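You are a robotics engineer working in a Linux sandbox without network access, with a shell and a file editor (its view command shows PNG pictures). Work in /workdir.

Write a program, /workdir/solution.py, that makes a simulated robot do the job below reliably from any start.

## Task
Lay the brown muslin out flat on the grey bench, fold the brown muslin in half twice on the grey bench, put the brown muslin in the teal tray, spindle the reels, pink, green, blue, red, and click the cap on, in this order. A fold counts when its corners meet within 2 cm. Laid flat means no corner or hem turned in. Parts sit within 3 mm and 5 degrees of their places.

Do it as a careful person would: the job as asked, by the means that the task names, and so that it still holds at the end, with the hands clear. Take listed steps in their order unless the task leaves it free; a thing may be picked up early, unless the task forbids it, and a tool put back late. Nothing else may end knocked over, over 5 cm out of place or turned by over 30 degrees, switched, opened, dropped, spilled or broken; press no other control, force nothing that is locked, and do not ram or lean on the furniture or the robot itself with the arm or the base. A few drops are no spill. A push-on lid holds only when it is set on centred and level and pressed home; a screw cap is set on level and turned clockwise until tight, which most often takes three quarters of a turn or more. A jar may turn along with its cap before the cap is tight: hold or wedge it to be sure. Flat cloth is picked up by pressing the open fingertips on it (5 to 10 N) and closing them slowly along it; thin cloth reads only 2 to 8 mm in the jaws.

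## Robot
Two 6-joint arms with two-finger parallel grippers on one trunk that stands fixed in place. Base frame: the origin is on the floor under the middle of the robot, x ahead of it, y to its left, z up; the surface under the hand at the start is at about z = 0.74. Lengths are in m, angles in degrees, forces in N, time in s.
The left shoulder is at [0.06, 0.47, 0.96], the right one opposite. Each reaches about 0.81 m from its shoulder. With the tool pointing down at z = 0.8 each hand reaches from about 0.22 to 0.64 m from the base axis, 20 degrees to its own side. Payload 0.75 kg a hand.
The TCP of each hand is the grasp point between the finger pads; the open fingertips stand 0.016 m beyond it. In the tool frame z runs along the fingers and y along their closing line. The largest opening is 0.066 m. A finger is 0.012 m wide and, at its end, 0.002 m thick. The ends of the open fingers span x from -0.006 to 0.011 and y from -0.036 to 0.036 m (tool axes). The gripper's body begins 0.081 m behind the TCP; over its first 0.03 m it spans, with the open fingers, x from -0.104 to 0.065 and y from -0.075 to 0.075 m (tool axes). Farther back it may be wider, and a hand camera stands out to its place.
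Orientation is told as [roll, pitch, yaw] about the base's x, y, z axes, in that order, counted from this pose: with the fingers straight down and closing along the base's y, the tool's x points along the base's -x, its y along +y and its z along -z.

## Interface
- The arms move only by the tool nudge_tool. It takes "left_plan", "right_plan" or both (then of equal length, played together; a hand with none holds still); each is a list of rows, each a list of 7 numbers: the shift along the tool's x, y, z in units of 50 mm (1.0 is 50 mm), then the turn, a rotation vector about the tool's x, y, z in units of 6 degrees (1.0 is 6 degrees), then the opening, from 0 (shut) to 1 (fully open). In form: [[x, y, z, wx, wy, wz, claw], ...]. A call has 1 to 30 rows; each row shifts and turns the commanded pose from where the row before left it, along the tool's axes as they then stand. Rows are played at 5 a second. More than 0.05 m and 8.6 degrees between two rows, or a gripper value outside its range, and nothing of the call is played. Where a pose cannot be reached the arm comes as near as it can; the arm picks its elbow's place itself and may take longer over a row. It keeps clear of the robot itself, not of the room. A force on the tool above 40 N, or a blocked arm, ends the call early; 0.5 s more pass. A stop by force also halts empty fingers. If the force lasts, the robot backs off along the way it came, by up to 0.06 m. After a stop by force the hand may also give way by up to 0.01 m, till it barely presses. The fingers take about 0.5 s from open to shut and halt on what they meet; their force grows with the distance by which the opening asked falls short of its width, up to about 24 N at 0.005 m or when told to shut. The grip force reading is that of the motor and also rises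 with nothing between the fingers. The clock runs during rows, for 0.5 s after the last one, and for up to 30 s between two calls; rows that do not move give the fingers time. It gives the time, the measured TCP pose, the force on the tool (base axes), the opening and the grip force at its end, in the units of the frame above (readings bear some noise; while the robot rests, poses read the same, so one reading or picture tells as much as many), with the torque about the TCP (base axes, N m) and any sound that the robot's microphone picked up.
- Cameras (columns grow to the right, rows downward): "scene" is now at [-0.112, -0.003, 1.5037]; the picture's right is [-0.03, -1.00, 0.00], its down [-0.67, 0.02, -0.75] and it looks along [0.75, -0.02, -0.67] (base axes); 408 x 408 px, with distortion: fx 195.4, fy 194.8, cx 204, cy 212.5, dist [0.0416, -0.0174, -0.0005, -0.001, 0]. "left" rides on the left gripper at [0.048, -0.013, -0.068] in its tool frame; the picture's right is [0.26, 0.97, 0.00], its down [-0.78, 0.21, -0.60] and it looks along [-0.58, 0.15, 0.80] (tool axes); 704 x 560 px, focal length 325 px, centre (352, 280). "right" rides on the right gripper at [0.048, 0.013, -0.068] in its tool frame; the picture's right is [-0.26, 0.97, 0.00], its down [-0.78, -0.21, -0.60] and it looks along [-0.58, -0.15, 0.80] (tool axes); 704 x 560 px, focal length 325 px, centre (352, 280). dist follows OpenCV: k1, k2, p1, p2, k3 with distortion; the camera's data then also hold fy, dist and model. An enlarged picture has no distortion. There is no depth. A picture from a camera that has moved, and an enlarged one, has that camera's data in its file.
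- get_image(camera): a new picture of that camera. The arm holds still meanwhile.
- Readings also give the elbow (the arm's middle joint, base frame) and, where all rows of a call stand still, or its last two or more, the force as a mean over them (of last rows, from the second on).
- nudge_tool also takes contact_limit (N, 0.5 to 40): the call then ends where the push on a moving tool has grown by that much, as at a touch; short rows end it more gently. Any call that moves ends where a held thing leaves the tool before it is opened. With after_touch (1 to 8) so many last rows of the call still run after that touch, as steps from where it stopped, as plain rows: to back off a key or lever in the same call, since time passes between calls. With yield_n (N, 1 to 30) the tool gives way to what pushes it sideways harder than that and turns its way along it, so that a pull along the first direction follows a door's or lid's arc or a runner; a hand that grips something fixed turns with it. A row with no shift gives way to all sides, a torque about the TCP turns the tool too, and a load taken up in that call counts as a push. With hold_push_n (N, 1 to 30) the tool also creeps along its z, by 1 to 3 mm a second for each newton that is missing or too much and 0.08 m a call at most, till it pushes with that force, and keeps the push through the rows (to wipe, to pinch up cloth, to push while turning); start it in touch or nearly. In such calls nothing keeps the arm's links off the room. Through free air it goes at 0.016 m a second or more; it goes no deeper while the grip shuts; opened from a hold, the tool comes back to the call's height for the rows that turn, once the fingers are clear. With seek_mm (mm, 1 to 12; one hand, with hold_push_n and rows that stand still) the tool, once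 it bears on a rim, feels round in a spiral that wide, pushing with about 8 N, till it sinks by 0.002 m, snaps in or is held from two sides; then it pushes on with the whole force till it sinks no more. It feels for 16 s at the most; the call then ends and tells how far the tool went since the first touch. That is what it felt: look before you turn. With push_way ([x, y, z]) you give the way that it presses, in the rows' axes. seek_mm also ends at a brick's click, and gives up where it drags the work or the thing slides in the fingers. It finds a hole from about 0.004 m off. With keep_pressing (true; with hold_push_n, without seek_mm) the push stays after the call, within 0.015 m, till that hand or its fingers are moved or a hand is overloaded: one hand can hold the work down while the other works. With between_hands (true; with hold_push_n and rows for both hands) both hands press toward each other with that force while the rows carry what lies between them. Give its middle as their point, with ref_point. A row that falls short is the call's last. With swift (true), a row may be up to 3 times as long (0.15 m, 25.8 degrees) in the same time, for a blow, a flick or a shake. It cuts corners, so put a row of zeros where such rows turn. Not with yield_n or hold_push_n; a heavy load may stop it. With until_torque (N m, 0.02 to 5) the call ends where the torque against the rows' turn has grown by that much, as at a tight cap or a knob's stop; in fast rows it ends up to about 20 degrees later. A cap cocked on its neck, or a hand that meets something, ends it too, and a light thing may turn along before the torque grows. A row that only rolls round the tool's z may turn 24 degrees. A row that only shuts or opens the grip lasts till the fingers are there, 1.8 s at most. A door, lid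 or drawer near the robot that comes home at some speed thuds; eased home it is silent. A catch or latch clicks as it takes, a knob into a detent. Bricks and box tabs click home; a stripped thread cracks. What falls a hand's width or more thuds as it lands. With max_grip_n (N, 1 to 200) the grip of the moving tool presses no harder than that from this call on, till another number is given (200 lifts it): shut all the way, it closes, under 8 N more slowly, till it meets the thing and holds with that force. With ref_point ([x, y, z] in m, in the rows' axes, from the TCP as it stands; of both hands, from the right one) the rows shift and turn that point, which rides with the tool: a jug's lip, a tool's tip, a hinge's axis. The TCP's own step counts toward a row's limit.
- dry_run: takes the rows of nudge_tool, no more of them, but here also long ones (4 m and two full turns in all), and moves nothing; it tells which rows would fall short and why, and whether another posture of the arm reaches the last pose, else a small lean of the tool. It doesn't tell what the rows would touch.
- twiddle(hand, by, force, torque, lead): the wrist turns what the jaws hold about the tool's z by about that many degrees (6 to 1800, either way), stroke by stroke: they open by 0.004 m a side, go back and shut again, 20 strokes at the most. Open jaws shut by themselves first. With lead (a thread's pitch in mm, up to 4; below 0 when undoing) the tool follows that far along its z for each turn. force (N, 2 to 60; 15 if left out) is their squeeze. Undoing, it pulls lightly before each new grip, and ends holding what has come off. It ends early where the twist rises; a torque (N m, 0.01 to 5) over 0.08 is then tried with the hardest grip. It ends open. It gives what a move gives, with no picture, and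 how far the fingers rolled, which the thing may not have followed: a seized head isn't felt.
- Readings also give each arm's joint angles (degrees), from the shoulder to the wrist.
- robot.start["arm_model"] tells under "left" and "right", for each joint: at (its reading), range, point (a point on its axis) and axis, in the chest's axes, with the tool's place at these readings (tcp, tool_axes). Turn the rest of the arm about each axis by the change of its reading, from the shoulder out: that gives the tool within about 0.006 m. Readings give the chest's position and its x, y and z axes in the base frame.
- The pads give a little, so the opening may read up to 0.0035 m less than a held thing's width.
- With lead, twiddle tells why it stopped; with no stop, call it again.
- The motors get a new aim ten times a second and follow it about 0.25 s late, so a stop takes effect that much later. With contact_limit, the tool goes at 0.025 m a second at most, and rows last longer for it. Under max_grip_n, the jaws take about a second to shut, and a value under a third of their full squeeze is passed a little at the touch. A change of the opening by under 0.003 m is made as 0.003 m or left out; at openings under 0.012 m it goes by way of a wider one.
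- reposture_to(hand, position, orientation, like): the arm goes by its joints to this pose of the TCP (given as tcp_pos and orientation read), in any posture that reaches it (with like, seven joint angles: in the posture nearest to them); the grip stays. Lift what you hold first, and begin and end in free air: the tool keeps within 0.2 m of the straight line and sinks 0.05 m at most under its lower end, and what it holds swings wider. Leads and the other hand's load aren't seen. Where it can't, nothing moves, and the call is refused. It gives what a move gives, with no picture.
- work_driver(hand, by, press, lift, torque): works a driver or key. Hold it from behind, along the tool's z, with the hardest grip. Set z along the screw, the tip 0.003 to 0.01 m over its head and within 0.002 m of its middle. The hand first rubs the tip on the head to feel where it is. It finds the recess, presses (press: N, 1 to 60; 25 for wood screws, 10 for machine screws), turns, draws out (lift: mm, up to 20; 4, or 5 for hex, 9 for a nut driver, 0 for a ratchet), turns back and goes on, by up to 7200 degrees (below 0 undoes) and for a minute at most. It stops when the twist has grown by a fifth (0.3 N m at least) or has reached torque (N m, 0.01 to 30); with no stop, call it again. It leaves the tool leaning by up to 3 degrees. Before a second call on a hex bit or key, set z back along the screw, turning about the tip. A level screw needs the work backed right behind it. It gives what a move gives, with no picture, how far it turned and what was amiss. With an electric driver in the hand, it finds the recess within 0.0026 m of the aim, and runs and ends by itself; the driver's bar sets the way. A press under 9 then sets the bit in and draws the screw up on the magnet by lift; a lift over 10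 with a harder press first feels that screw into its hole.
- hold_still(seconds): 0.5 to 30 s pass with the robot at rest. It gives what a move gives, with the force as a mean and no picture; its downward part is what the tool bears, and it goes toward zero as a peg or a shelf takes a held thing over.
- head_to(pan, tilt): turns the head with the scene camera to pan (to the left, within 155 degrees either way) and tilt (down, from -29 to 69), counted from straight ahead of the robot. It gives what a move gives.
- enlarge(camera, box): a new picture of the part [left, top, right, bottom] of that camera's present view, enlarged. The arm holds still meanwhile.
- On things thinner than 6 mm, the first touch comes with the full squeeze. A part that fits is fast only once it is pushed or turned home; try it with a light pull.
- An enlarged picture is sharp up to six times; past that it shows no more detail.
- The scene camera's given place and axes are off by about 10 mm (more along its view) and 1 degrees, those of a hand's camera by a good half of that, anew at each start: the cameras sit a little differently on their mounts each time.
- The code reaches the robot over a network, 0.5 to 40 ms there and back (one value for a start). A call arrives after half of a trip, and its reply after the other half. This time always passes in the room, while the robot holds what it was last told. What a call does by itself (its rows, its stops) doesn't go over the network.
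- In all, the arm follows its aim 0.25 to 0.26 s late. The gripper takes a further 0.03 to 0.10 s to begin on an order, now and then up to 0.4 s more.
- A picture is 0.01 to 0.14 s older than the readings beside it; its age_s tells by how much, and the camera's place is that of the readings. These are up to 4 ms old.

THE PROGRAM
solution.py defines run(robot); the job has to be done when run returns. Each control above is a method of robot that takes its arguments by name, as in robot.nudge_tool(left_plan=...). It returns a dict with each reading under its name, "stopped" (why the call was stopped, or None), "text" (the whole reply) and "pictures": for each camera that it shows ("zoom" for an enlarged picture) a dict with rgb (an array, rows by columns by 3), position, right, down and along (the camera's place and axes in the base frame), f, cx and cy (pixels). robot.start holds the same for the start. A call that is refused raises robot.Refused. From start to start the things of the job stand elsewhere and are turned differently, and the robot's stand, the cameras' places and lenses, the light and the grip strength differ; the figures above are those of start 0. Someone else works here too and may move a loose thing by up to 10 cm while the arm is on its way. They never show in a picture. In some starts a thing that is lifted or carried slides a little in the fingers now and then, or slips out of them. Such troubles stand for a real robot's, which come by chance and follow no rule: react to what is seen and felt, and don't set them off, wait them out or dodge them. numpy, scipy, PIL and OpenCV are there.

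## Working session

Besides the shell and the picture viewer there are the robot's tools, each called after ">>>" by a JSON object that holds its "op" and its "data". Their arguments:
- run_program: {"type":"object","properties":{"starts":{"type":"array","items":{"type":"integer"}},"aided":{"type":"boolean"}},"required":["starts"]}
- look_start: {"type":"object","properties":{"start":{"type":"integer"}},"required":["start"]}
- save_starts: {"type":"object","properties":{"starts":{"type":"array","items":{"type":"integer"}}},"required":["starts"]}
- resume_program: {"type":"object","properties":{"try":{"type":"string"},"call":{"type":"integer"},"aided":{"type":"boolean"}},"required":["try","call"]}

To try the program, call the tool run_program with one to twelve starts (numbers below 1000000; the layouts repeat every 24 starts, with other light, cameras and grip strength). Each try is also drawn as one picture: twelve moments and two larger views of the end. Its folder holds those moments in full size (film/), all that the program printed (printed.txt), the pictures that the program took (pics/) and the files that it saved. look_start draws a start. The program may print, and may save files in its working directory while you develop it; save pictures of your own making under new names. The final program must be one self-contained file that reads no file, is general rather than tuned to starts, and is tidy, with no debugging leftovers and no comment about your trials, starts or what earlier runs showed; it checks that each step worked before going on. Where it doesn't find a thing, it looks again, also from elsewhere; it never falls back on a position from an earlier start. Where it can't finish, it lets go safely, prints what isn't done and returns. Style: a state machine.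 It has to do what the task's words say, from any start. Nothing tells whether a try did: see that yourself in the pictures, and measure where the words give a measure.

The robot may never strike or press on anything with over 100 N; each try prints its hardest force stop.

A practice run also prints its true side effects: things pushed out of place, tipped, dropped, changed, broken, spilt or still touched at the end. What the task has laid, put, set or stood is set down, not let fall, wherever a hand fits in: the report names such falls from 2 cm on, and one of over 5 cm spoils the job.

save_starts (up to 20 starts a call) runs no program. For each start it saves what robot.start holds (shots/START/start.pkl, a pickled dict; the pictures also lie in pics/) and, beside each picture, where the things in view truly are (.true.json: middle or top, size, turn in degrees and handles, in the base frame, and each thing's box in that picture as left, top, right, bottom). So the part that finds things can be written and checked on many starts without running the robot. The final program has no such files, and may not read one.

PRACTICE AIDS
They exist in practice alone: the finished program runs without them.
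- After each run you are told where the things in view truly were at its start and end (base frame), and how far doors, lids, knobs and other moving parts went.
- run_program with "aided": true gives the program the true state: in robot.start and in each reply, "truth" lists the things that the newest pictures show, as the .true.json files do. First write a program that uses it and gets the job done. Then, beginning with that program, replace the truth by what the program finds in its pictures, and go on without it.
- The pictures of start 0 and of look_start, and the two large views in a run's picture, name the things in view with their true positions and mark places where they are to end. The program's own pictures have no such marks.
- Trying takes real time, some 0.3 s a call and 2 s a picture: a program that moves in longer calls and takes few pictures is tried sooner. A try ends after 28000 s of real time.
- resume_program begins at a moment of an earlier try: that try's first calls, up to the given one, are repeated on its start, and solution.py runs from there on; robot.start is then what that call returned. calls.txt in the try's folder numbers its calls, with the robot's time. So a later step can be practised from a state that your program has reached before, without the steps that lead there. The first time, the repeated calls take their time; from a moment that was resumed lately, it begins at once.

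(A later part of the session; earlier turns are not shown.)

View /workdir/shots/1/pics/000_right.png

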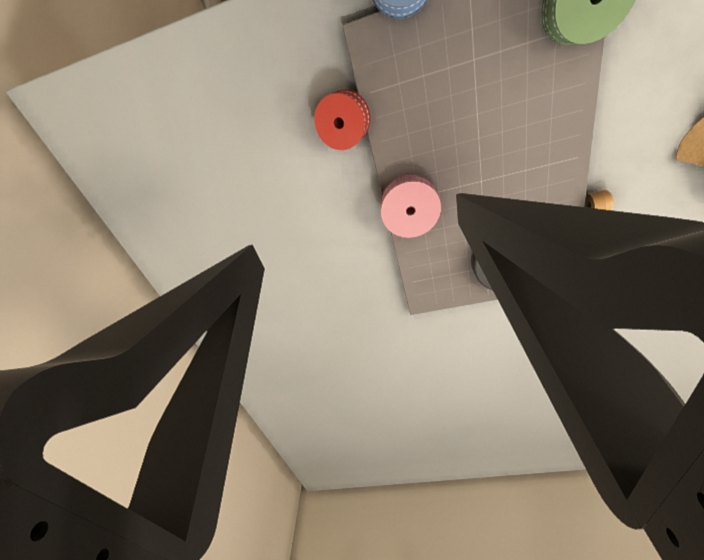

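View /workdir/shots/1/pics/000_left.png

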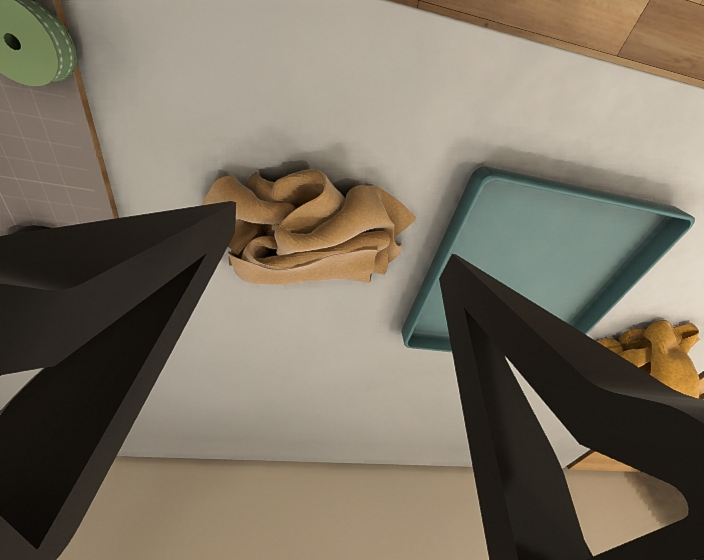

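```bash
cd /workdir; cat > solution.py <<'E'
import numpy as np, time, os, sys, pickle
from scipy.spatial.transform import Rotation as Rot
R0=np.diag([-1.,1,-1])
def rot_of(o): return Rot.from_euler('xyz',o,degrees=True).as_matrix()@R0
def run(robot):
    print(os.getcwd(), os.listdir('.'), os.path.exists('/workdir/shots'), sys.version)
    print([a for a in dir(robot) if not a.startswith('_')])
    s=robot.start
    print(s.keys())
    t=time.time()
    def show(r,tag):
        nonlocal t
        print('---',tag,'real',round(time.time()-t,2),list(r['pictures'].keys()) if 'pictures' in r else None); t=time.time()
        print(r['text'])
    r=robot.nudge_tool(left_plan=[[0,0,0,0,0,0,1]]*2); show(r,'still'); print(r.keys())
    r=robot.nudge_tool(left_plan=[[0,0,0,0,0,0,1]]*2); show(r,'still')
    r=robot.nudge_tool(left_plan=[[0,0.9,-0.3,0,0,0,1]]*8); show(r,'move')
    r=robot.nudge_tool(left_plan=[[0,0,0,0,0,0,1]]*2); show(r,'still')
    r=robot.head_to(pan=0,tilt=50); show(r,'head')
    r=robot.get_image(camera='scene'); show(r,'img'); print(r.get('truth'))
    r=robot.enlarge(camera='scene',box=[104,110,304,310]); show(r,'zoom'); print({k:(v if k!='rgb' else v.shape) for k,v in r['pictures']['zoom'].items()})
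    r=robot.enlarge(camera='scene',box=[170,170,270,240]); show(r,'zoom'); print({k:(v if k!='rgb' else v.shape) for k,v in r['pictures']['zoom'].items()})
    r=robot.enlarge(camera='right',box=[400,250,560,380]); show(r,'zoom'); print({k:(v if k!='rgb' else v.shape) for k,v in r['pictures']['zoom'].items()})
    r=robot.dry_run(right_plan=[[-8,6,4,0,0,0,1]]); show(r,'dry'); print(r.keys())
E
```

```text
(no output)
```

>>> {"op": "run_program", "data": {"starts": [0], "aided": true}}

```text
start 0: the program ran to its end; ended at 6 s after 10 calls; force stops 0; side effects: none; picture: runs/004_start0/film.png
truly, at the start (base frame, m): brown muslin middle [0.532, -0.039, 0.761], its own corners [[0.489, -0.046, 0.741], [0.537, -0.135, 0.744], [0.537, 0.036, 0.764], [0.536, 0.086, 0.741]], 18% lying open; grey bench top [0.68, 0.035, 0.74], turned -90.0 degrees; tray top [0.504, 0.28, 0.745], turned -84.0 degrees; pink lace reel middle [0.429, -0.33, 0.76], turned 25.0 degrees; green lace reel middle [0.359, -0.155, 0.756], turned -7.0 degrees; blue lace reel middle [0.46, -0.222, 0.76], turned -90.0 degrees; red lace reel middle [0.305, -0.319, 0.756], turned -143.0 degrees; wooden end cap middle [0.639, -0.286, 0.748], turned 97.0 degrees; small project board middle [0.47, -0.27, 0.744], turned -90.0 degrees; teal tray middle [0.504, 0.28, 0.755], turned -84.0 degrees; reel spindle middle [0.56, -0.245, 0.805], turned -90.0 degrees
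truly, at the end (base frame, m): brown muslin middle [0.532, -0.039, 0.761], its own corners [[0.489, -0.046, 0.741], [0.537, -0.135, 0.744], [0.537, 0.036, 0.764], [0.536, 0.086, 0.741]], 18% lying open; grey bench top [0.68, 0.035, 0.74], turned -90.0 degrees; tray top [0.504, 0.28, 0.745], turned -84.0 degrees; pink lace reel middle [0.429, -0.33, 0.76], turned 25.0 degrees; green lace reel middle [0.359, -0.155, 0.756], turned -7.0 degrees; blue lace reel middle [0.46, -0.222, 0.76], turned -90.0 degrees; red lace reel middle [0.305, -0.319, 0.756], turned -143.0 degrees; wooden end cap middle [0.639, -0.286, 0.748], turned 97.0 degrees; small project board middle [0.47, -0.27, 0.744], turned -90.0 degrees; reel spindle middle [0.56, -0.245, 0.805], turned -90.0 degrees; teal tray middle [0.504, 0.28, 0.755], turned -84.0 degrees
, 0.24], 'yaw': -84.0}, {'name': 'pink lace reel', 'centre': [0.429, -0.33, 0.76], 'size': [0.056, 0.056, 0.022], 'yaw': 25.0, 'tilt': 0, 'foot_top_z': [0.749, 0.771]}, {'name': 'green lace reel', 'centre': [0.359, -0.155, 0.756], 'size': [0.052, 0.052, 0.022], 'yaw': -7.0, 'tilt': 12, 'foot_top_z': [0.739, 0.773]}, {'name': 'blue lace reel', 'centre': [0.46, -0.222, 0.76], 'size': [0.048, 0.048, 0.022], 'yaw': -90.0, 'tilt': 0, 'foot_top_z': [0.749, 0.771]}, {'name': 'red lace reel', 'centre': [0.305, -0.319, 0.756], 'size': [0.044, 0.044, 0.022], 'yaw': -143.0, 'tilt': 15, 'foot_top_z': [0.738, 0.775]}, {'name': 'wooden end cap', 'centre': [0.639, -0.286, 0.748], 'size': [0.022, 0.022, 0.017], 'yaw': 97.0, 'tilt': 0, 'foot_top_z': [0.74, 0.757]}, {'name': 'small project board', 'centre': [0.47, -0.27, 0.744], 'size': [0.19, 0.3, 0.009], 'yaw': -90.0, 'tilt': 0, 'foot_top_z': [0.74, 0.749]}, {'name': 'reel spindle', 'centre': [0.56, -0.245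, 0.805], 'size': [0.084, 0.084, 0.112], 'yaw': -90.0, 'tilt': 0, 'foot_top_z': [0.749, 0.861]}, {'name': 'teal tray', 'centre': [0.504, 0.28, 0.755], 'size': [0.25, 0.25, 0.03], 'yaw': -84.0, 'tilt': 0, 'foot_top_z': [0.74, 0.77]}]
--- zoom real 0.62 ['zoom']
2.05 times; it has an f, cx and cy of its own
{'position': array([-1.2040e-01,  1.0000e-04,  1.4904e+00]), 'right': array([ 7.e-04, -1.e+00,  0.e+00]), 'down': array([-7.667e-01, -5.000e-04, -6.420e-01]), 'along': array([ 6.420e-01,  4.000e-04, -7.667e-01]), 'f': 401.1, 'cx': 203.6, 'cy': 208.8, 'age_s': 0.025, 'rgb': (408, 408, 3)}
--- zoom real 0.5 ['zoom']
4.09 times; it has an f, cx and cy of its own
{'position': array([-1.2040e-01,  1.0000e-04,  1.4904e+00]), 'right': array([ 7.e-04, -1.e+00,  0.e+00]), 'down': array([-7.667e-01, -5.000e-04, -6.420e-01]), 'along': array([ 6.420e-01,  4.000e-04, -7.667e-01]), 'f': 799.3, 'cx': 138.9, 'cy': 234.5, 'age_s': 0.021, 'rgb': (408, 408, 3)}
--- zoom real 0.71 ['zoom']
4.31 times; it has an f, cx and cy of its own
{'position': array([ 0.2705, -0.3351,  1.0895]), 'right': array([ 0.2538,  0.9673, -0.0066]), 'down': array([ 0.7839, -0.2017,  0.5871]), 'along': array([ 0.5665, -0.1542, -0.8095]), 'f': 1398.3, 'cx': -199.4, 'cy': 129.2, 'age_s': 0.033, 'rgb': (560, 704, 3)}
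--- dry real 0.13 []
right hand would fall short: row 1 (row 1: the arm is stretched; short by 0.205 m and 0.0 degrees; no clear posture reaches the last pose from here)
dict_keys(['stopped', 'text', 'right hand would fall short', 'truth', 'pictures'])
```

```bash
cd /workdir; ls -R runs/004_start0; cut -c1-400 runs/004_start0/printed.txt | head -120; cat runs/004_start0/calls.txt
```

```text
runs/004_start0:
calls.txt
film
film.png
pics
printed.txt
solution.py

runs/004_start0/film:
00_0s.png
01_0s.png
02_6s.png
03_6s.png
04_6s.png
05_6s.png
06_6s.png
07_6s.png
08_6s.png
09_6s.png
10_6s.png
11_6s.png

runs/004_start0/pics:
000_left.json
000_left.png
000_right.json
000_right.png
000_scene.json
000_scene.png
007_scene.json
007_scene.png
008_zoom.json
008_zoom.png
009_zoom.json
009_zoom.png
010_zoom.json
010_zoom.png
/workdir/runs/004_start0 ['.link', 'solution.py', 'printed.txt', 'pics'] True 3.13.15 (main, Aug  5 2026, 12:25:43) [GCC 15.3.0]
['Refused', 'start']
dict_keys(['stopped', 'text', 'time_s', 'left_tcp_pos', 'left_orientation', 'left_contact_force', 'left_torque', 'left_opening', 'left_grip_force', 'left_joint angles', 'left_elbow', 'right_tcp_pos', 'right_orientation', 'right_contact_force', 'right_torque', 'right_opening', 'right_grip_force', 'right_joint angles', 'right_elbow', 'chest position', 'chest axes', 'head pan, tilt', 'truth', 'pictur
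--- still real 0.48 []
time_s: 1.0
left_tcp_pos: [0.3502, 0.0326, 0.9622]
left_orientation: [1.0, 0.5, -0.3]
left_contact_force: [1.2, -1.6, 0.4]
left_mean force: [0.7, -1.02, 0.45]
left_torque: [-0.03, 0.05, 0.0]
left_opening: 0.0659
left_grip_force: 0.1
left_joint angles: [56.5, 37.2, 0.0, 53.0, -0.1, 91.0, 56.1]
left_elbow: [0.186, 0.279, 1.1628]
right_tcp_pos: [0.3158, -0.3482, 1.0207]
right_orientation: [-0.2, 0.8, 0.1]
right_contact_force: [-0.2, -1.0, -0.1]
right_mean force: [-0.25, -0.13, -0.41]
right_torque: [-0.02, -0.05, -0.01]
right_opening: 0.0659
right_grip_force: 0.2
right_joint angles: [25.3, -13.2, 0.0, 111.9, 0.2, 82.1, 25.1]
right_elbow: [0.051, -0.474, 1.2661]
left joints allow a turn about the tool's z of: [230.0, -110.0]
chest position: [0.0, 0.0, 0.96]
chest axes: [[1.0, 0.0, 0.0], [0.0, 1.0, 0.0], [0.0, 0.0, 1.0]]
head pan, tilt: [-1.8, 41.7]
dict_keys(['stopped', 'text', 'time_s', 'left_tcp_pos', 'left_orientation', 'left_contact_force', 'left_mean force', 'left_torque', 'left_opening', 'left_grip_force', 'left_joint angles', 'left_elbow', 'right_tcp_pos', 'right_orientation', 'right_contact_force', 'right_mean force', 'right_torque', 'right_opening', 'right_grip_force', 'right_joint angles', 'right_elbow', "left joints allow a turn a
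--- still real 0.49 []
time_s: 1.9
left_tcp_pos: [0.3502, 0.0326, 0.9621]
left_orientation: [1.0, 0.5, -0.3]
left_contact_force: [1.0, -1.1, 0.2]
left_mean force: [1.02, -0.95, 0.39]
left_torque: [0.01, 0.06, 0.01]
left_opening: 0.0659
left_grip_force: 0.1
left_joint angles: [56.5, 37.2, 0.0, 53.0, -0.1, 90.9, 56.1]
left_elbow: [0.186, 0.279, 1.1628]
right_tcp_pos: [0.3158, -0.3482, 1.0207]
right_orientation: [-0.2, 0.8, 0.1]
right_contact_force: [-0.6, -0.4, 0.4]
right_mean force: [-0.61, -0.2, -0.62]
right_torque: [-0.02, -0.03, 0.0]
right_opening: 0.0659
right_grip_force: 0.1
right_joint angles: [25.3, -13.2, 0.0, 111.9, 0.2, 82.1, 25.1]
right_elbow: [0.051, -0.474, 1.2661]
left joints allow a turn about the tool's z of: [230.0, -110.0]
chest position: [0.0, 0.0, 0.96]
chest axes: [[1.0, 0.0, 0.0], [0.0, 1.0, 0.0], [0.0, 0.0, 1.0]]
head pan, tilt: [-1.8, 41.7]
--- move real 1.05 []
time_s: 4.0
left_tcp_pos: [0.3562, 0.3931, 1.0844]
left_orientation: [0.2, 0.8, -0.1]
left_contact_force: [2.7, -0.7, 0.3]
left_torque: [-0.03, -0.09, 0.01]
left_opening: 0.0659
left_grip_force: 0.1
left_joint angles: [14.5, -9.4, 0.0, 95.9, 0.0, 94.4, 14.4]
left_elbow: [0.069, 0.468, 1.2659]
right_tcp_pos: [0.3158, -0.3481, 1.0207]
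right_orientation: [-0.2, 0.8, 0.1]
right_contact_force: [-0.5, -0.5, -0.4]
right_torque: [0.0, -0.08, 0.02]
right_opening: 0.0659
right_grip_force: 0.0
right_joint angles: [25.3, -13.2, 0.0, 111.9, 0.2, 82.1, 25.1]
right_elbow: [0.051, -0.474, 1.2661]
left joints allow a turn about the tool's z of: [190.0, -160.0]
chest position: [0.0, 0.0, 0.96]
chest axes: [[1.0, 0.0, 0.0], [0.0, 1.0, 0.0], [0.0, 0.0, 1.0]]
head pan, tilt: [-1.8, 41.7]
--- still real 0.46 []
time_s: 5.0
left_tcp_pos: [0.3559, 0.3932, 1.0844]
left_orientation: [0.2, 0.9, -0.2]
left_contact_force: [2.4, -0.6, 0.9]
left_mean force: [2.7, -0.83, 0.79]
left_torque: [0.05, -0.11, -0.03]
left_opening: 0.0659
left_grip_force: 0.2
left_joint angles: [14.5, -9.4, 0.0, 95.9, 0.0, 94.5, 14.3]
left_elbow: [0.069, 0.468, 1.2659]
right_tcp_pos: [0.3158, -0.3481, 1.0207]
right_orientation: [-0.2, 0.8, 0.1]
right_contact_force: [-0.1, 0.2, 0.8]
right_mean force: [-0.21, 0.04, -0.03]
right_torque: [0.03, -0.1, 0.01]
right_opening: 0.0659
right_grip_force: 0.0
right_joint angles: [25.3, -13.2, 0.0, 111.9, 0.2, 82.1, 25.1]
right_elbow: [0.051, -0.474, 1.2661]
left joints allow a turn about the tool's z of: [190.0, -160.0]
chest position: [0.0, 0.0, 0.96]
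chest axes: [[1.0, 0.0, 0.0], [0.0, 1.0, 0.0], [0.0, 0.0, 1.0]]
head pan, tilt: [-1.8, 41.7]
--- head real 0.51 []
time_s: 6.1
left_tcp_pos: [0.3558, 0.3932, 1.0844]
left_orientation: [0.2, 0.9, -0.2]
left_contact_force: [2.0, -0.5, 0.5]
left_torque: [0.05, -0.07, 0.02]
left_opening: 0.0659
left_grip_force: 0.1
left_joint angles: [14.5, -9.4, 0.0, 95.9, 0.0, 94.5, 14.3]
left_elbow: [0.069, 0.468, 1.2659]
right_tcp_pos: [0.3158, -0.3481, 1.0207]
right_orientation: [-0.2, 0.8, 0.1]
right_contact_force: [0.0, -0.1, -0.6]
right_torque: [0.03, -0.08, 0.0]
right_opening: 0.0659
right_grip_force: 0.1
right_joint angles: [25.3, -13.2, 0.0, 111.9, 0.2, 82.1, 25.1]
right_elbow: [0.051, -0.474, 1.2661]
chest position: [0.0, 0.0, 0.96]
chest axes: [[1.0, 0.0, 0.0], [0.0, 1.0, 0.0], [0.0, 0.0, 1.0]]
head pan, tilt: [0.0, 50.1]
--- img real 0.72 ['scene']
1 1.0 s nudge_tool
2 1.9 s nudge_tool
3 4.0 s nudge_tool
4 5.0 s nudge_tool
5 6.1 s head_to
6 6.1 s get_image
7 6.1 s enlarge
8 6.2 s enlarge
9 6.2 s enlarge
10 6.2 s dry_run
```

View /workdir/runs/004_start0/film.png

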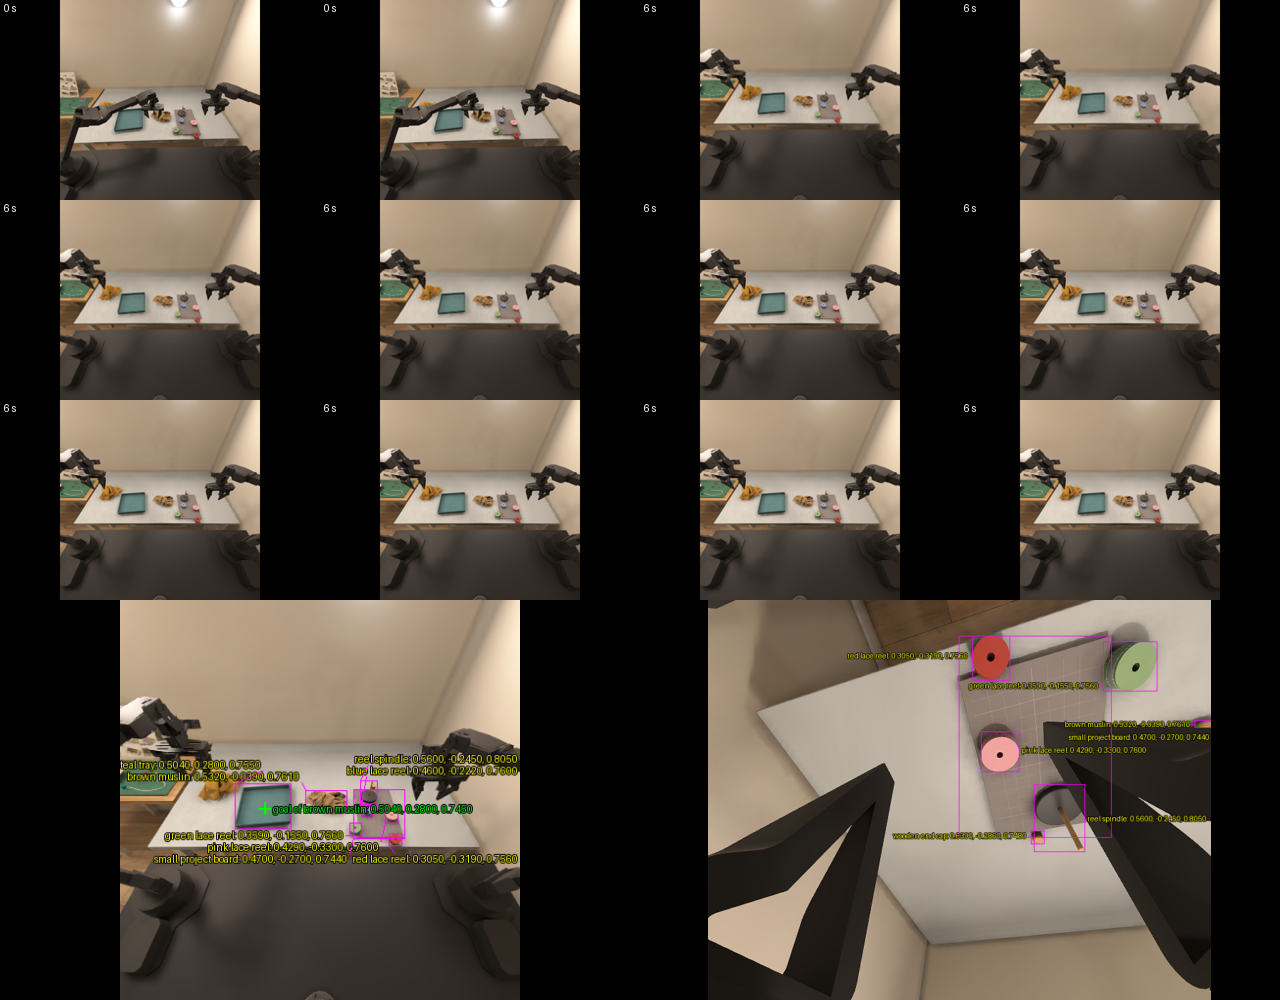

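```bash
cd /workdir; python3 -c "
from PIL import Image
p='runs/004_start0/pics/'
W=Image.new('RGB',(816+704,816))
W.paste(Image.open(p+'009_zoom.png').resize((816,816),Image.BICUBIC),(0,0))
W.paste(Image.open(p+'010_zoom.png'),(816,0))
W.save('view/a.png')"
```

```text
(no output)
```

View /workdir/view/a.png

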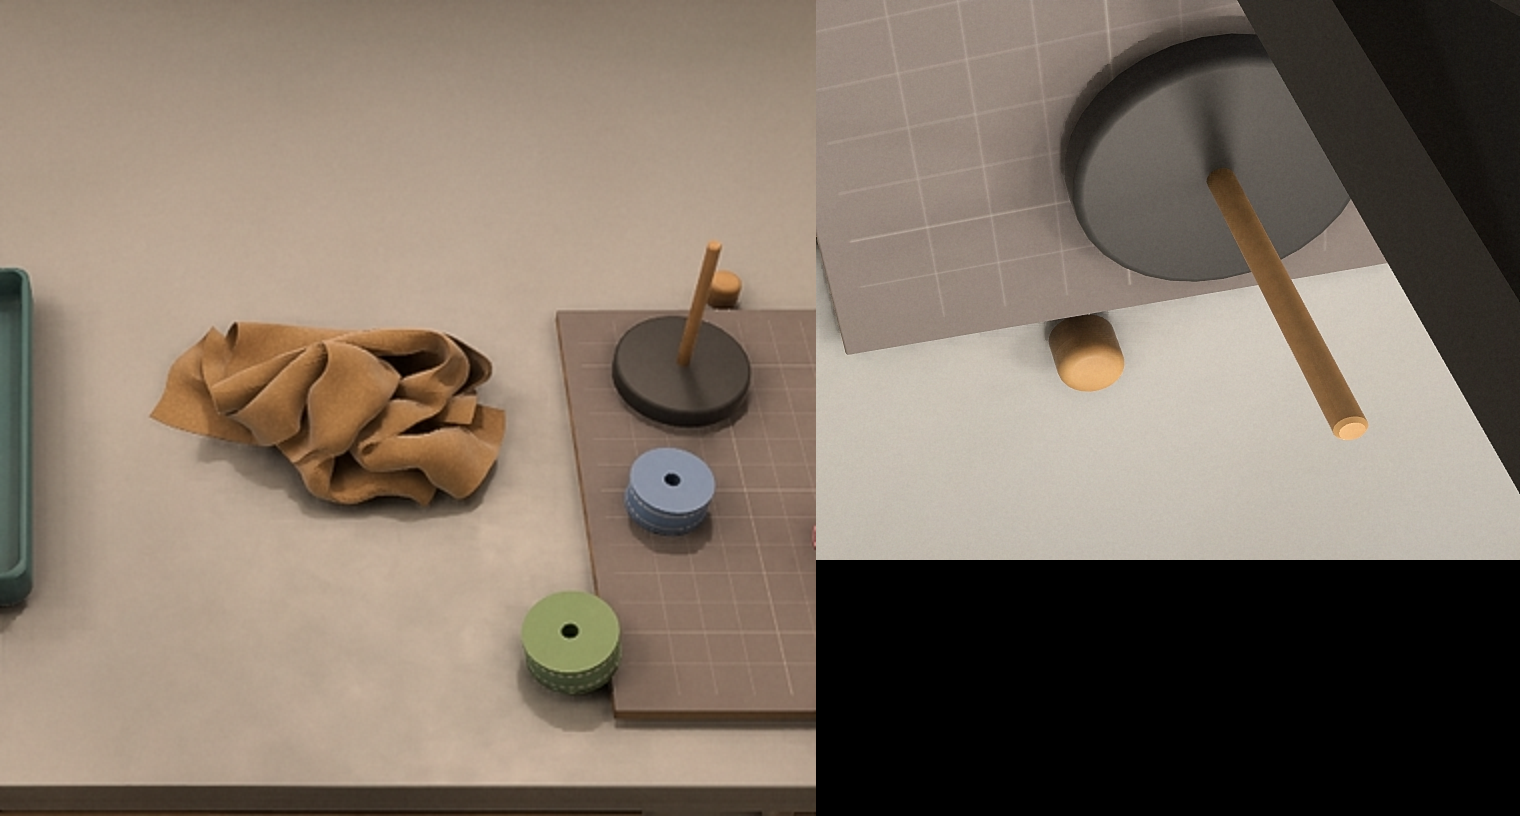

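```bash
mkdir -p /workdir/dev; cd /workdir; cat > dev/base.py <<'E'
import numpy as np, pickle, time, cv2
from scipy.spatial.transform import Rotation as Rot
R0=np.diag([-1.,1,-1])
Z=np.array([0,0,1.])
SH={'left':np.array([0.06,0.47,0.96]),'right':np.array([0.06,-0.47,0.96])}
def unit(v):
    v=np.asarray(v,float); return v/max(np.linalg.norm(v),1e-12)
def rv(v): return Rot.from_rotvec(v).as_matrix()
def logR(R): return Rot.from_matrix(R).as_rotvec()
def rot_of(o): return Rot.from_euler('xyz',o,degrees=True).as_matrix()@R0
def ori_of(R): return Rot.from_matrix(R@R0).as_euler('xyz',degrees=True)
def down(yaw=0,tilt=0,az=None):
    """fingers down, turned by yaw; then leaned so that they point toward azimuth az"""
    az=yaw if az is None else az
    a=np.radians(az)
    return rv(np.radians(tilt)*np.array([np.sin(a),-np.cos(a),0]))@rv(np.radians(yaw)*Z)@R0
def azim(hand,p):
    d=np.asarray(p)[:2]-SH[hand][:2]; return np.degrees(np.arctan2(d[1],d[0]))
def f3(v,n=3): return np.round(np.asarray(v,float),n).tolist()
class Cam:
    def __init__(s,pic):
        s.rgb=pic['rgb']; s.p=np.array(pic['position'],float)
        R=np.array([pic['right'],pic['down'],pic['along']],float).T
        u,_,vt=np.linalg.svd(R); s.R=u@vt
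        s.f=pic['f']; s.fy=pic.get('fy',pic['f']); s.cx=pic['cx']; s.cy=pic['cy']; s.dist=pic.get('dist')
    def proj(s,P):
        q=(np.asarray(P,float)-s.p)@s.R
        x=q[...,0]/q[...,2]; y=q[...,1]/q[...,2]
        if s.dist is not None:
            k1,k2,p1,p2,k3=s.dist; r=x*x+y*y; g=1+k1*r+k2*r*r+k3*r**3
            x,y=x*g+2*p1*x*y+p2*(r+2*x*x), y*g+p1*(r+2*y*y)+2*p2*x*y
        return np.stack([s.f*x+s.cx,s.fy*y+s.cy],-1)
    def ray(s,uv):
        uv=np.asarray(uv,float)
        d=np.stack([(uv[...,0]-s.cx)/s.f,(uv[...,1]-s.cy)/s.fy,np.ones(uv.shape[:-1])],-1)@s.R.T
        return d/np.linalg.norm(d,axis=-1,keepdims=True)
    def at(s,uv,z):
        d=s.ray(uv); return s.p+d*((z-s.p[2])/d[...,2])[...,None]
class Bot:
    def __init__(s,robot):
        s.robot=robot; s.r=dict(robot.start); s.grip={h:min(1,s.r[h+'_opening']/0.066) for h in SH}; s.log=[]; s.n=0
        s.truth={}
        s.take(robot.start)
    def take(s,r):
        s.r.update({k:v for k,v in r.items() if k!='pictures'}); s.last=r
        for t in r.get('truth') or []:
            s.truth[t['name']]=t
        return r
    def call(s,name,**k):
        s.n+=1
        return s.take(getattr(s.robot,name)(**k))
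    def p(s,h): return np.array(s.r[h+'_tcp_pos'],float)
    def R(s,h): return rot_of(s.r[h+'_orientation'])
    def F(s,h): return np.array(s.r[h+'_contact_force'],float)
    def q(s,h): return np.array(s.r[h+'_joint angles'],float)
    def st(s,h): return f"{h} p{f3(s.p(h),4)} o{f3(s.r[h+'_orientation'],1)} F{f3(s.F(h),1)} w{s.r[h+'_opening']} g{s.r[h+'_grip_force']} q{f3(s.q(h),0)} t{s.r['time_s']} stop={s.r['stopped']}"
    def rows(s,h,poses):
        p,R=s.p(h),s.R(h); out=[]
        for pp,RR,g in poses:
            out.append([*(R.T@(pp-p)/0.05),*(np.degrees(logR(R.T@RR))/6),float(g)]); p,R=pp,RR
        return [[float(x) for x in r] for r in out]
    def play(s,paths,**k):
        rows={h:s.rows(h,ps) for h,ps in paths.items()}
        n=len(next(iter(rows.values())))
        for i in range(0,n,30):
            r=s.call('nudge_tool',**{h+'_plan':v[i:i+30] for h,v in rows.items()},**k)
            for h in rows: s.grip[h]=rows[h][min(n,i+30)-1][6]
            if r['stopped']: break
        return r
    def go(s,goals,step=0.035,turn=7,ease=True,**k):
        """goals: hand -> (p,R,grip); None keeps"""
        G={}
        n=1
        for h,g in goals.items():
            p,R,w=(list(g)+[None,None])[:3]
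            p=s.p(h) if p is None else np.asarray(p,float); R=s.R(h) if R is None else R; w=s.grip[h] if w is None else w
            G[h]=(p,logR(s.R(h).T@R),w)
            n=max(n,int(np.ceil(np.linalg.norm(p-s.p(h))/step)),int(np.ceil(np.degrees(np.linalg.norm(G[h][1]))/turn)))
        d=np.ones(n)
        if ease and n>1: d=np.r_[0.5,np.ones(n-1),0.5]
        T=np.cumsum(d)/d.sum()
        return s.play({h:[(s.p(h)+t*(p-s.p(h)),s.R(h)@rv(t*v),w) for t in T] for h,(p,v,w) in G.items()},**k)
    def move(s,h,p=None,R=None,w=None,fix=0,**k):
        R=s.R(h) if R is None else R
        p=s.p(h) if p is None else p
        r=s.go({h:(p,R,w)},**k)
        for i in range(fix):
            if r['stopped'] or np.linalg.norm(s.p(h)-p)<0.001: break
            r=s.go({h:(p,R,w)},**k)
        return r
    def jaw(s,h,w,n=1,**k):
        w0=s.grip[h]; s.grip[h]=w
        return s.call('nudge_tool',**{h+'_plan':[[0,0,0,0,0,0,float(w0+(w-w0)*(i+1)/n)] for i in range(n)]},**k)
    def look(s,cam):
        return Cam(s.call('get_image',camera=cam)['pictures'][cam])
    def zoom(s,cam,box):
        return Cam(s.call('enlarge',camera=cam,box=[float(b) for b in box])['pictures']['zoom'])
    def zoom_at(s,cam,base,P,half):
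        u=base.proj(P); asp=base.rgb.shape[0]/base.rgb.shape[1]
        return s.zoom(cam,[u[0]-half,u[1]-half*asp,u[0]+half,u[1]+half*asp])
E
cat > solution.py <<'E'
import sys; sys.path.insert(0,'/workdir/dev')
from base import *
def run(robot):
    b=Bot(robot)
    b.call('head_to',pan=0,tilt=48)
    b.move('right',[0.36,-0.36,1.05],down(0))
    sc=b.look('scene')
    b.zoom_at('scene',sc,b.p('right')+[0,0,0.08],45)
    b.move('right',[0.36,-0.36,1.05],down(90)); print(b.st('right'))
    b.zoom_at('scene',sc,b.p('right')+[0,0,0.08],45)
    b.move('right',[0.36,-0.36,1.05],down(0)); print(b.st('right'))
    m=b.truth['brown muslin']; print(m)
    c=np.array(m['own_corners'][3]); p=c+[-0.005,-0.015,0]
    az=azim('left',p); R=down(az,25)
    b.move('left',p+[0,0,0.10],R,0.5,fix=1); print(b.st('left'))
    b.look('left')
    b.move('left',p+[0,0,0.035],R,0.5,fix=1); print(b.st('left'))
    b.look('left'); b.zoom_at('scene',sc,p,34)
    b.move('left',p+[0,0,-0.01],R,0.5,step=0.004,contact_limit=5); print(b.st('left')); print(b.last['text'][:300])
    b.look('left'); b.zoom_at('scene',sc,p,34)
    b.jaw('left',0,6,hold_push_n=6); print(b.st('left'))
    b.look('left'); b.zoom_at('scene',sc,p,34)
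    t=time.time()
    b.move('left',p+[0,0,0.1],R); print(b.st('left'),time.time()-t)
    b.look('left');
    b.move('left',[0.45,0.05,1.25],down(-45,80)); print(b.st('left'),time.time()-t)
    b.call('hold_still',seconds=1)
    b.look('scene'); print(b.truth['brown muslin'])
    b.zoom_at('scene',sc,[0.45,0.05,1.0],100)
    b.look('left')
E
```

```text
(no output)
```

>>> {"op": "run_program", "data": {"starts": [0], "aided": true}}

```text
start 0: the program ran to its end; ended at 35 s after 27 calls; force stops 0; side effects: ck muslin is still touched; picture: runs/005_start0/film.png
truly, at the start (base frame, m): brown muslin middle [0.532, -0.039, 0.761], its own corners [[0.489, -0.046, 0.741], [0.537, -0.135, 0.744], [0.537, 0.036, 0.764], [0.536, 0.086, 0.741]], 18% lying open; grey bench top [0.68, 0.035, 0.74], turned -90.0 degrees; tray top [0.504, 0.28, 0.745], turned -84.0 degrees; pink lace reel middle [0.429, -0.33, 0.76], turned 25.0 degrees; green lace reel middle [0.359, -0.155, 0.756], turned -7.0 degrees; blue lace reel middle [0.46, -0.222, 0.76], turned -90.0 degrees; red lace reel middle [0.305, -0.319, 0.756], turned -143.0 degrees; wooden end cap middle [0.639, -0.286, 0.748], turned 97.0 degrees; small project board middle [0.47, -0.27, 0.744], turned -90.0 degrees; teal tray middle [0.504, 0.28, 0.755], turned -84.0 degrees; reel spindle middle [0.56, -0.245, 0.805], turned -90.0 degrees
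truly, at the end (base frame, m): brown muslin middle [0.46, 0.034, 0.991], its own corners [[0.504, 0.008, 0.91], [0.407, 0.001, 0.767], [0.47, 0.104, 0.923], [0.454, 0.048, 1.239]], 14% lying open; tray top [0.504, 0.28, 0.745], turned -84.0 degrees; pink lace reel middle [0.429, -0.33, 0.76], turned 25.0 degrees; green lace reel middle [0.359, -0.155, 0.756], turned -7.0 degrees; blue lace reel middle [0.46, -0.222, 0.76], turned -90.0 degrees; red lace reel middle [0.305, -0.319, 0.756], turned -143.0 degrees; wooden end cap middle [0.639, -0.286, 0.748], turned 97.0 degrees; small project board middle [0.47, -0.27, 0.744], turned -90.0 degrees; reel spindle middle [0.56, -0.245, 0.805], turned -90.0 degrees
right p[0.3608, -0.3606, 1.0506] o[-0.1, 0.2, 89.9] F[-2.2, -0.4, -0.9] w0.0659 g0.0 q[20.0, -7.0, 0.0, 100.0, -0.0, 87.0, -70.0] t5.7 stop=None
right p[0.3606, -0.3603, 1.0506] o[-0.2, 0.0, 0.6] F[-0.4, 0.1, 0.9] w0.0659 g0.1 q[20.0, -7.0, 0.0, 100.0, -0.0, 87.0, 20.0] t9.0 stop=None
{'name': 'brown muslin', 'centre': [0.532, -0.039, 0.761], 'corners': [[0.465, -0.104, 0.747], [0.537, -0.135, 0.744], [0.596, 0.055, 0.744], [0.536, 0.086, 0.741]], 'top_z': 0.809, 'own_corners': [[0.489, -0.046, 0.741], [0.537, -0.135, 0.744], [0.537, 0.036, 0.764], [0.536, 0.086, 0.741]], 'lies_open': 0.18}
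left p[0.5304, 0.0701, 0.84] o[-0.3, -25.1, -40.2] F[-2.8, 3.0, 1.0] w0.0331 g0.1 q[40.0, 45.0, 0.0, 67.0, 0.0, 44.0, -0.0] t12.1 stop=None
left p[0.5308, 0.0713, 0.7734] o[0.0, -25.1, -40.3] F[0.3, -0.4, 1.3] w0.0331 g0.0 q[40.0, 51.0, 0.0, 68.0, 0.0, 36.0, -0.0] t14.1 stop=None
left p[0.5289, 0.0728, 0.7578] o[0.0, -24.4, -40.3] F[-1.3, 0.7, 2.2] w0.0328 g0.1 q[40.0, 53.0, 0.0, 68.0, 0.0, 35.0, -0.0] t16.0 stop=stopped in row 6 (left hand): the force on the tool changed by as much as was asked; the commanded pose now lies on the row's line, as far along as the tool got
time_s: 16.0
left_tcp_pos: [0.5289, 0.0728, 0.7578]
left_orientation: [0.0, -24.4, -40.3]
left_contact_force: [-1.3, 0.7, 2.2]
left_torque: [0.02, -0.11, -0.03]
left_opening: 0.0328
left_grip_force: 0.1
left_joint angles: [40.3, 52.8, 0.0, 68.2, 0.1, 34.6, -0.2]
left_elbow: [0.27, 0.2918, 1.0939]
ri
left p[0.5365, 0.0726, 0.7576] o[0.0, -24.6, -39.9] F[-9.1, 7.6, 8.4] w0.0012 g24.6 q[40.0, 54.0, 0.0, 66.0, 0.0, 36.0, -0.0] t28.4 stop=None
left p[0.5259, 0.0702, 0.8152] o[-0.2, -23.4, -40.4] F[3.3, -3.7, -3.1] w0.0008 g23.9 q[41.0, 47.0, 0.0, 67.0, 0.0, 43.0, 0.0] t29.8 stop=None 3.9317359924316406
left p[0.4459, 0.0511, 1.2495] o[3.5, -79.6, -48.4] F[0.8, 0.0, -2.4] w0.0008 g24.5 q[49.0, 3.0, 0.0, 82.0, -13.0, 16.0, 12.0] t33.2 stop=None 16.00055432319641
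{'name': 'brown muslin', 'centre': [0.46, 0.034, 0.991], 'corners': [[0.37, 0.03, 0.816], [0.468, -0.023, 0.823], [0.551, 0.017, 0.897], [0.459, 0.108, 0.883]], 'top_z': 1.248, 'own_corners': [[0.507, 0.012, 0.91], [0.409, -0.001, 0.767], [0.462, 0.103, 0.922], [0.454, 0.048, 1.239]], 'lies_open': 0.13}
```

```bash
cd /workdir; cat > dev/mont.py <<'E'
import sys,glob
from PIL import Image,ImageDraw
# usage: mont.py out cols height files...
out,cols,h=sys.argv[1],int(sys.argv[2]),int(sys.argv[3]); fs=sys.argv[4:]
ims=[Image.open(f).convert('RGB') for f in fs]
ims=[i.resize((int(i.width*h/i.height),h),Image.BICUBIC) for i in ims]
rows=[ims[i:i+cols] for i in range(0,len(ims),cols)]
W=Image.new('RGB',(max(sum(i.width for i in r) for r in rows),h*len(rows)))
d=ImageDraw.Draw(W);k=0
for j,r in enumerate(rows):
    x=0
    for i in r:
        W.paste(i,(x,j*h)); d.text((x+3,j*h+2),fs[k].split('/')[-1][:-4],fill=(255,255,0)); x+=i.width;k+=1
W.save(out)
E
ls runs/005_start0/pics/*.png; python3 dev/mont.py view/a.png 3 520 runs/005_start0/pics/*zoom.png
```

```text
runs/005_start0/pics/000_left.png
runs/005_start0/pics/000_right.png
runs/005_start0/pics/000_scene.png
runs/005_start0/pics/003_scene.png
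runs/005_start0/pics/004_zoom.png
runs/005_start0/pics/006_zoom.png
runs/005_start0/pics/011_left.png
runs/005_start0/pics/015_left.png
runs/005_start0/pics/016_zoom.png
runs/005_start0/pics/018_left.png
runs/005_start0/pics/019_zoom.png
runs/005_start0/pics/022_left.png
runs/005_start0/pics/023_zoom.png
runs/005_start0/pics/025_left.png
runs/005_start0/pics/029_scene.png
runs/005_start0/pics/030_zoom.png
runs/005_start0/pics/031_left.png
```

View /workdir/view/a.png

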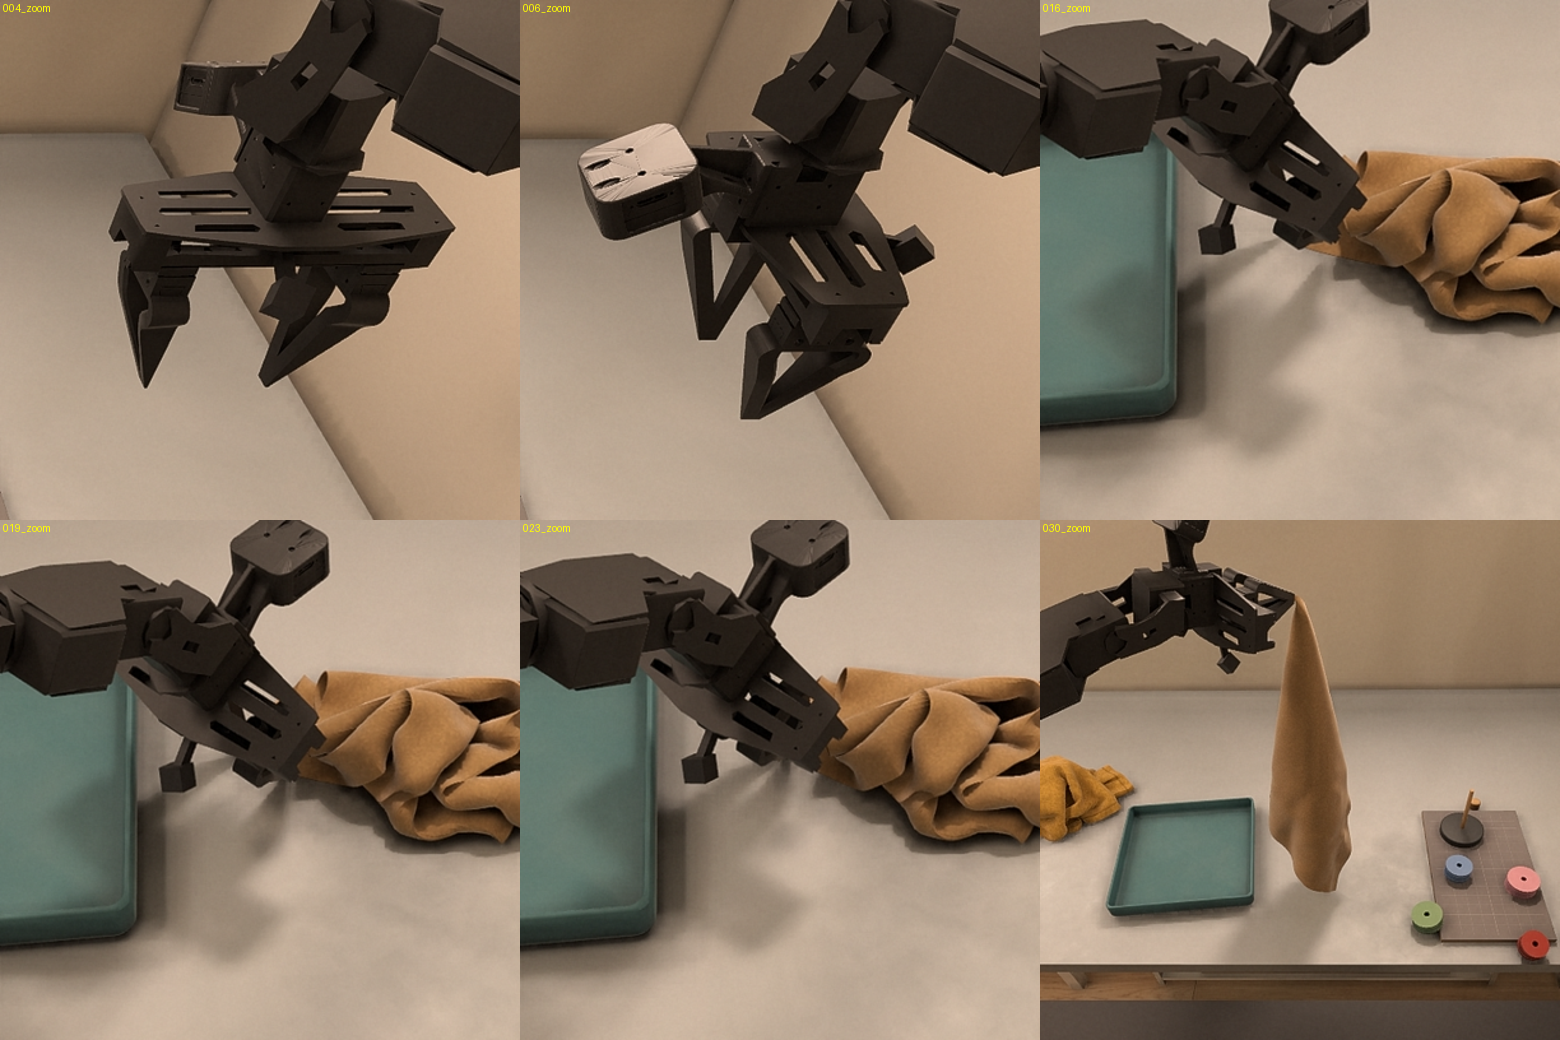

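```bash
cd /workdir; which gcc g++ cc clang; python3 -c "import numba" ; pip list 2>/dev/null | head -30; cat > solution.py <<'E'
import sys; sys.path.insert(0,'/workdir/dev')
from base import *
def run(robot):
    t0=time.time(); print('begin',time.strftime('%H:%M:%S'))
    b=Bot(robot); out=[]
    b.call('head_to',pan=0,tilt=48)
    b.go({'left':([0.33,0.42,1.08],down(0)),'right':([0.33,-0.45,1.08],down(0))})
    sc=b.look('scene'); out.append(('scene',b.last['pictures']['scene'],dict(b.r)))
    for box in ([104,110,304,310],[60,130,190,260],[220,140,320,240]):
        b.zoom('scene',box); out.append(('scenez',b.last['pictures']['zoom'],dict(b.r)))
    B=np.array(b.truth['small project board']['centre'])
    rng=np.random.default_rng(1)
    def view(h,p,R):
        b.move(h,p,R); b.look(h); out.append((h,b.last['pictures'][h],dict(b.r))); print(b.st(h))
    for i in range(26):
        p=B+[rng.uniform(-0.17,0.03),rng.uniform(-0.12,0.2),rng.uniform(0.16,0.3)]
        az=azim('right',p); d=np.linalg.norm((p-SH['right'])[:2])
        tilt=max(0,(d-0.5)*200)+rng.uniform(0,15)
        view('right',p,down(rng.uniform(-60,60),tilt,az+rng.uniform(-20,20)))
    b.move('right',[0.25,-0.52,1.1],down(0))
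    for i in range(14):
        p=np.array([rng.uniform(0.28,0.45),rng.uniform(-0.08,0.15),rng.uniform(0.9,1.05)])
        az=azim('left',p); d=np.linalg.norm((p-SH['left'])[:2])
        tilt=max(0,(d-0.5)*200)+rng.uniform(0,15)
        view('left',p,down(rng.uniform(-80,-20),tilt,az+rng.uniform(-20,20)))
    for h,p,r in out: r.pop('text',None)
    pickle.dump((out,b.truth,robot.start['arm_model']),open('cal.pkl','wb'))
    print('end',time.strftime('%H:%M:%S'),time.time()-t0)
E
```

```text
which: no gcc in (/usr/local/sbin:/usr/local/bin:/usr/sbin:/usr/bin:/sbin:/bin)
which: no g++ in (/usr/local/sbin:/usr/local/bin:/usr/sbin:/usr/bin:/sbin:/bin)
which: no cc in (/usr/local/sbin:/usr/local/bin:/usr/sbin:/usr/bin:/sbin:/bin)
which: no clang in (/usr/local/sbin:/usr/local/bin:/usr/sbin:/usr/bin:/sbin:/bin)
Traceback (most recent call last):
  File "<string>", line 1, in <module>
    import numba
ModuleNotFoundError: No module named 'numba'
```

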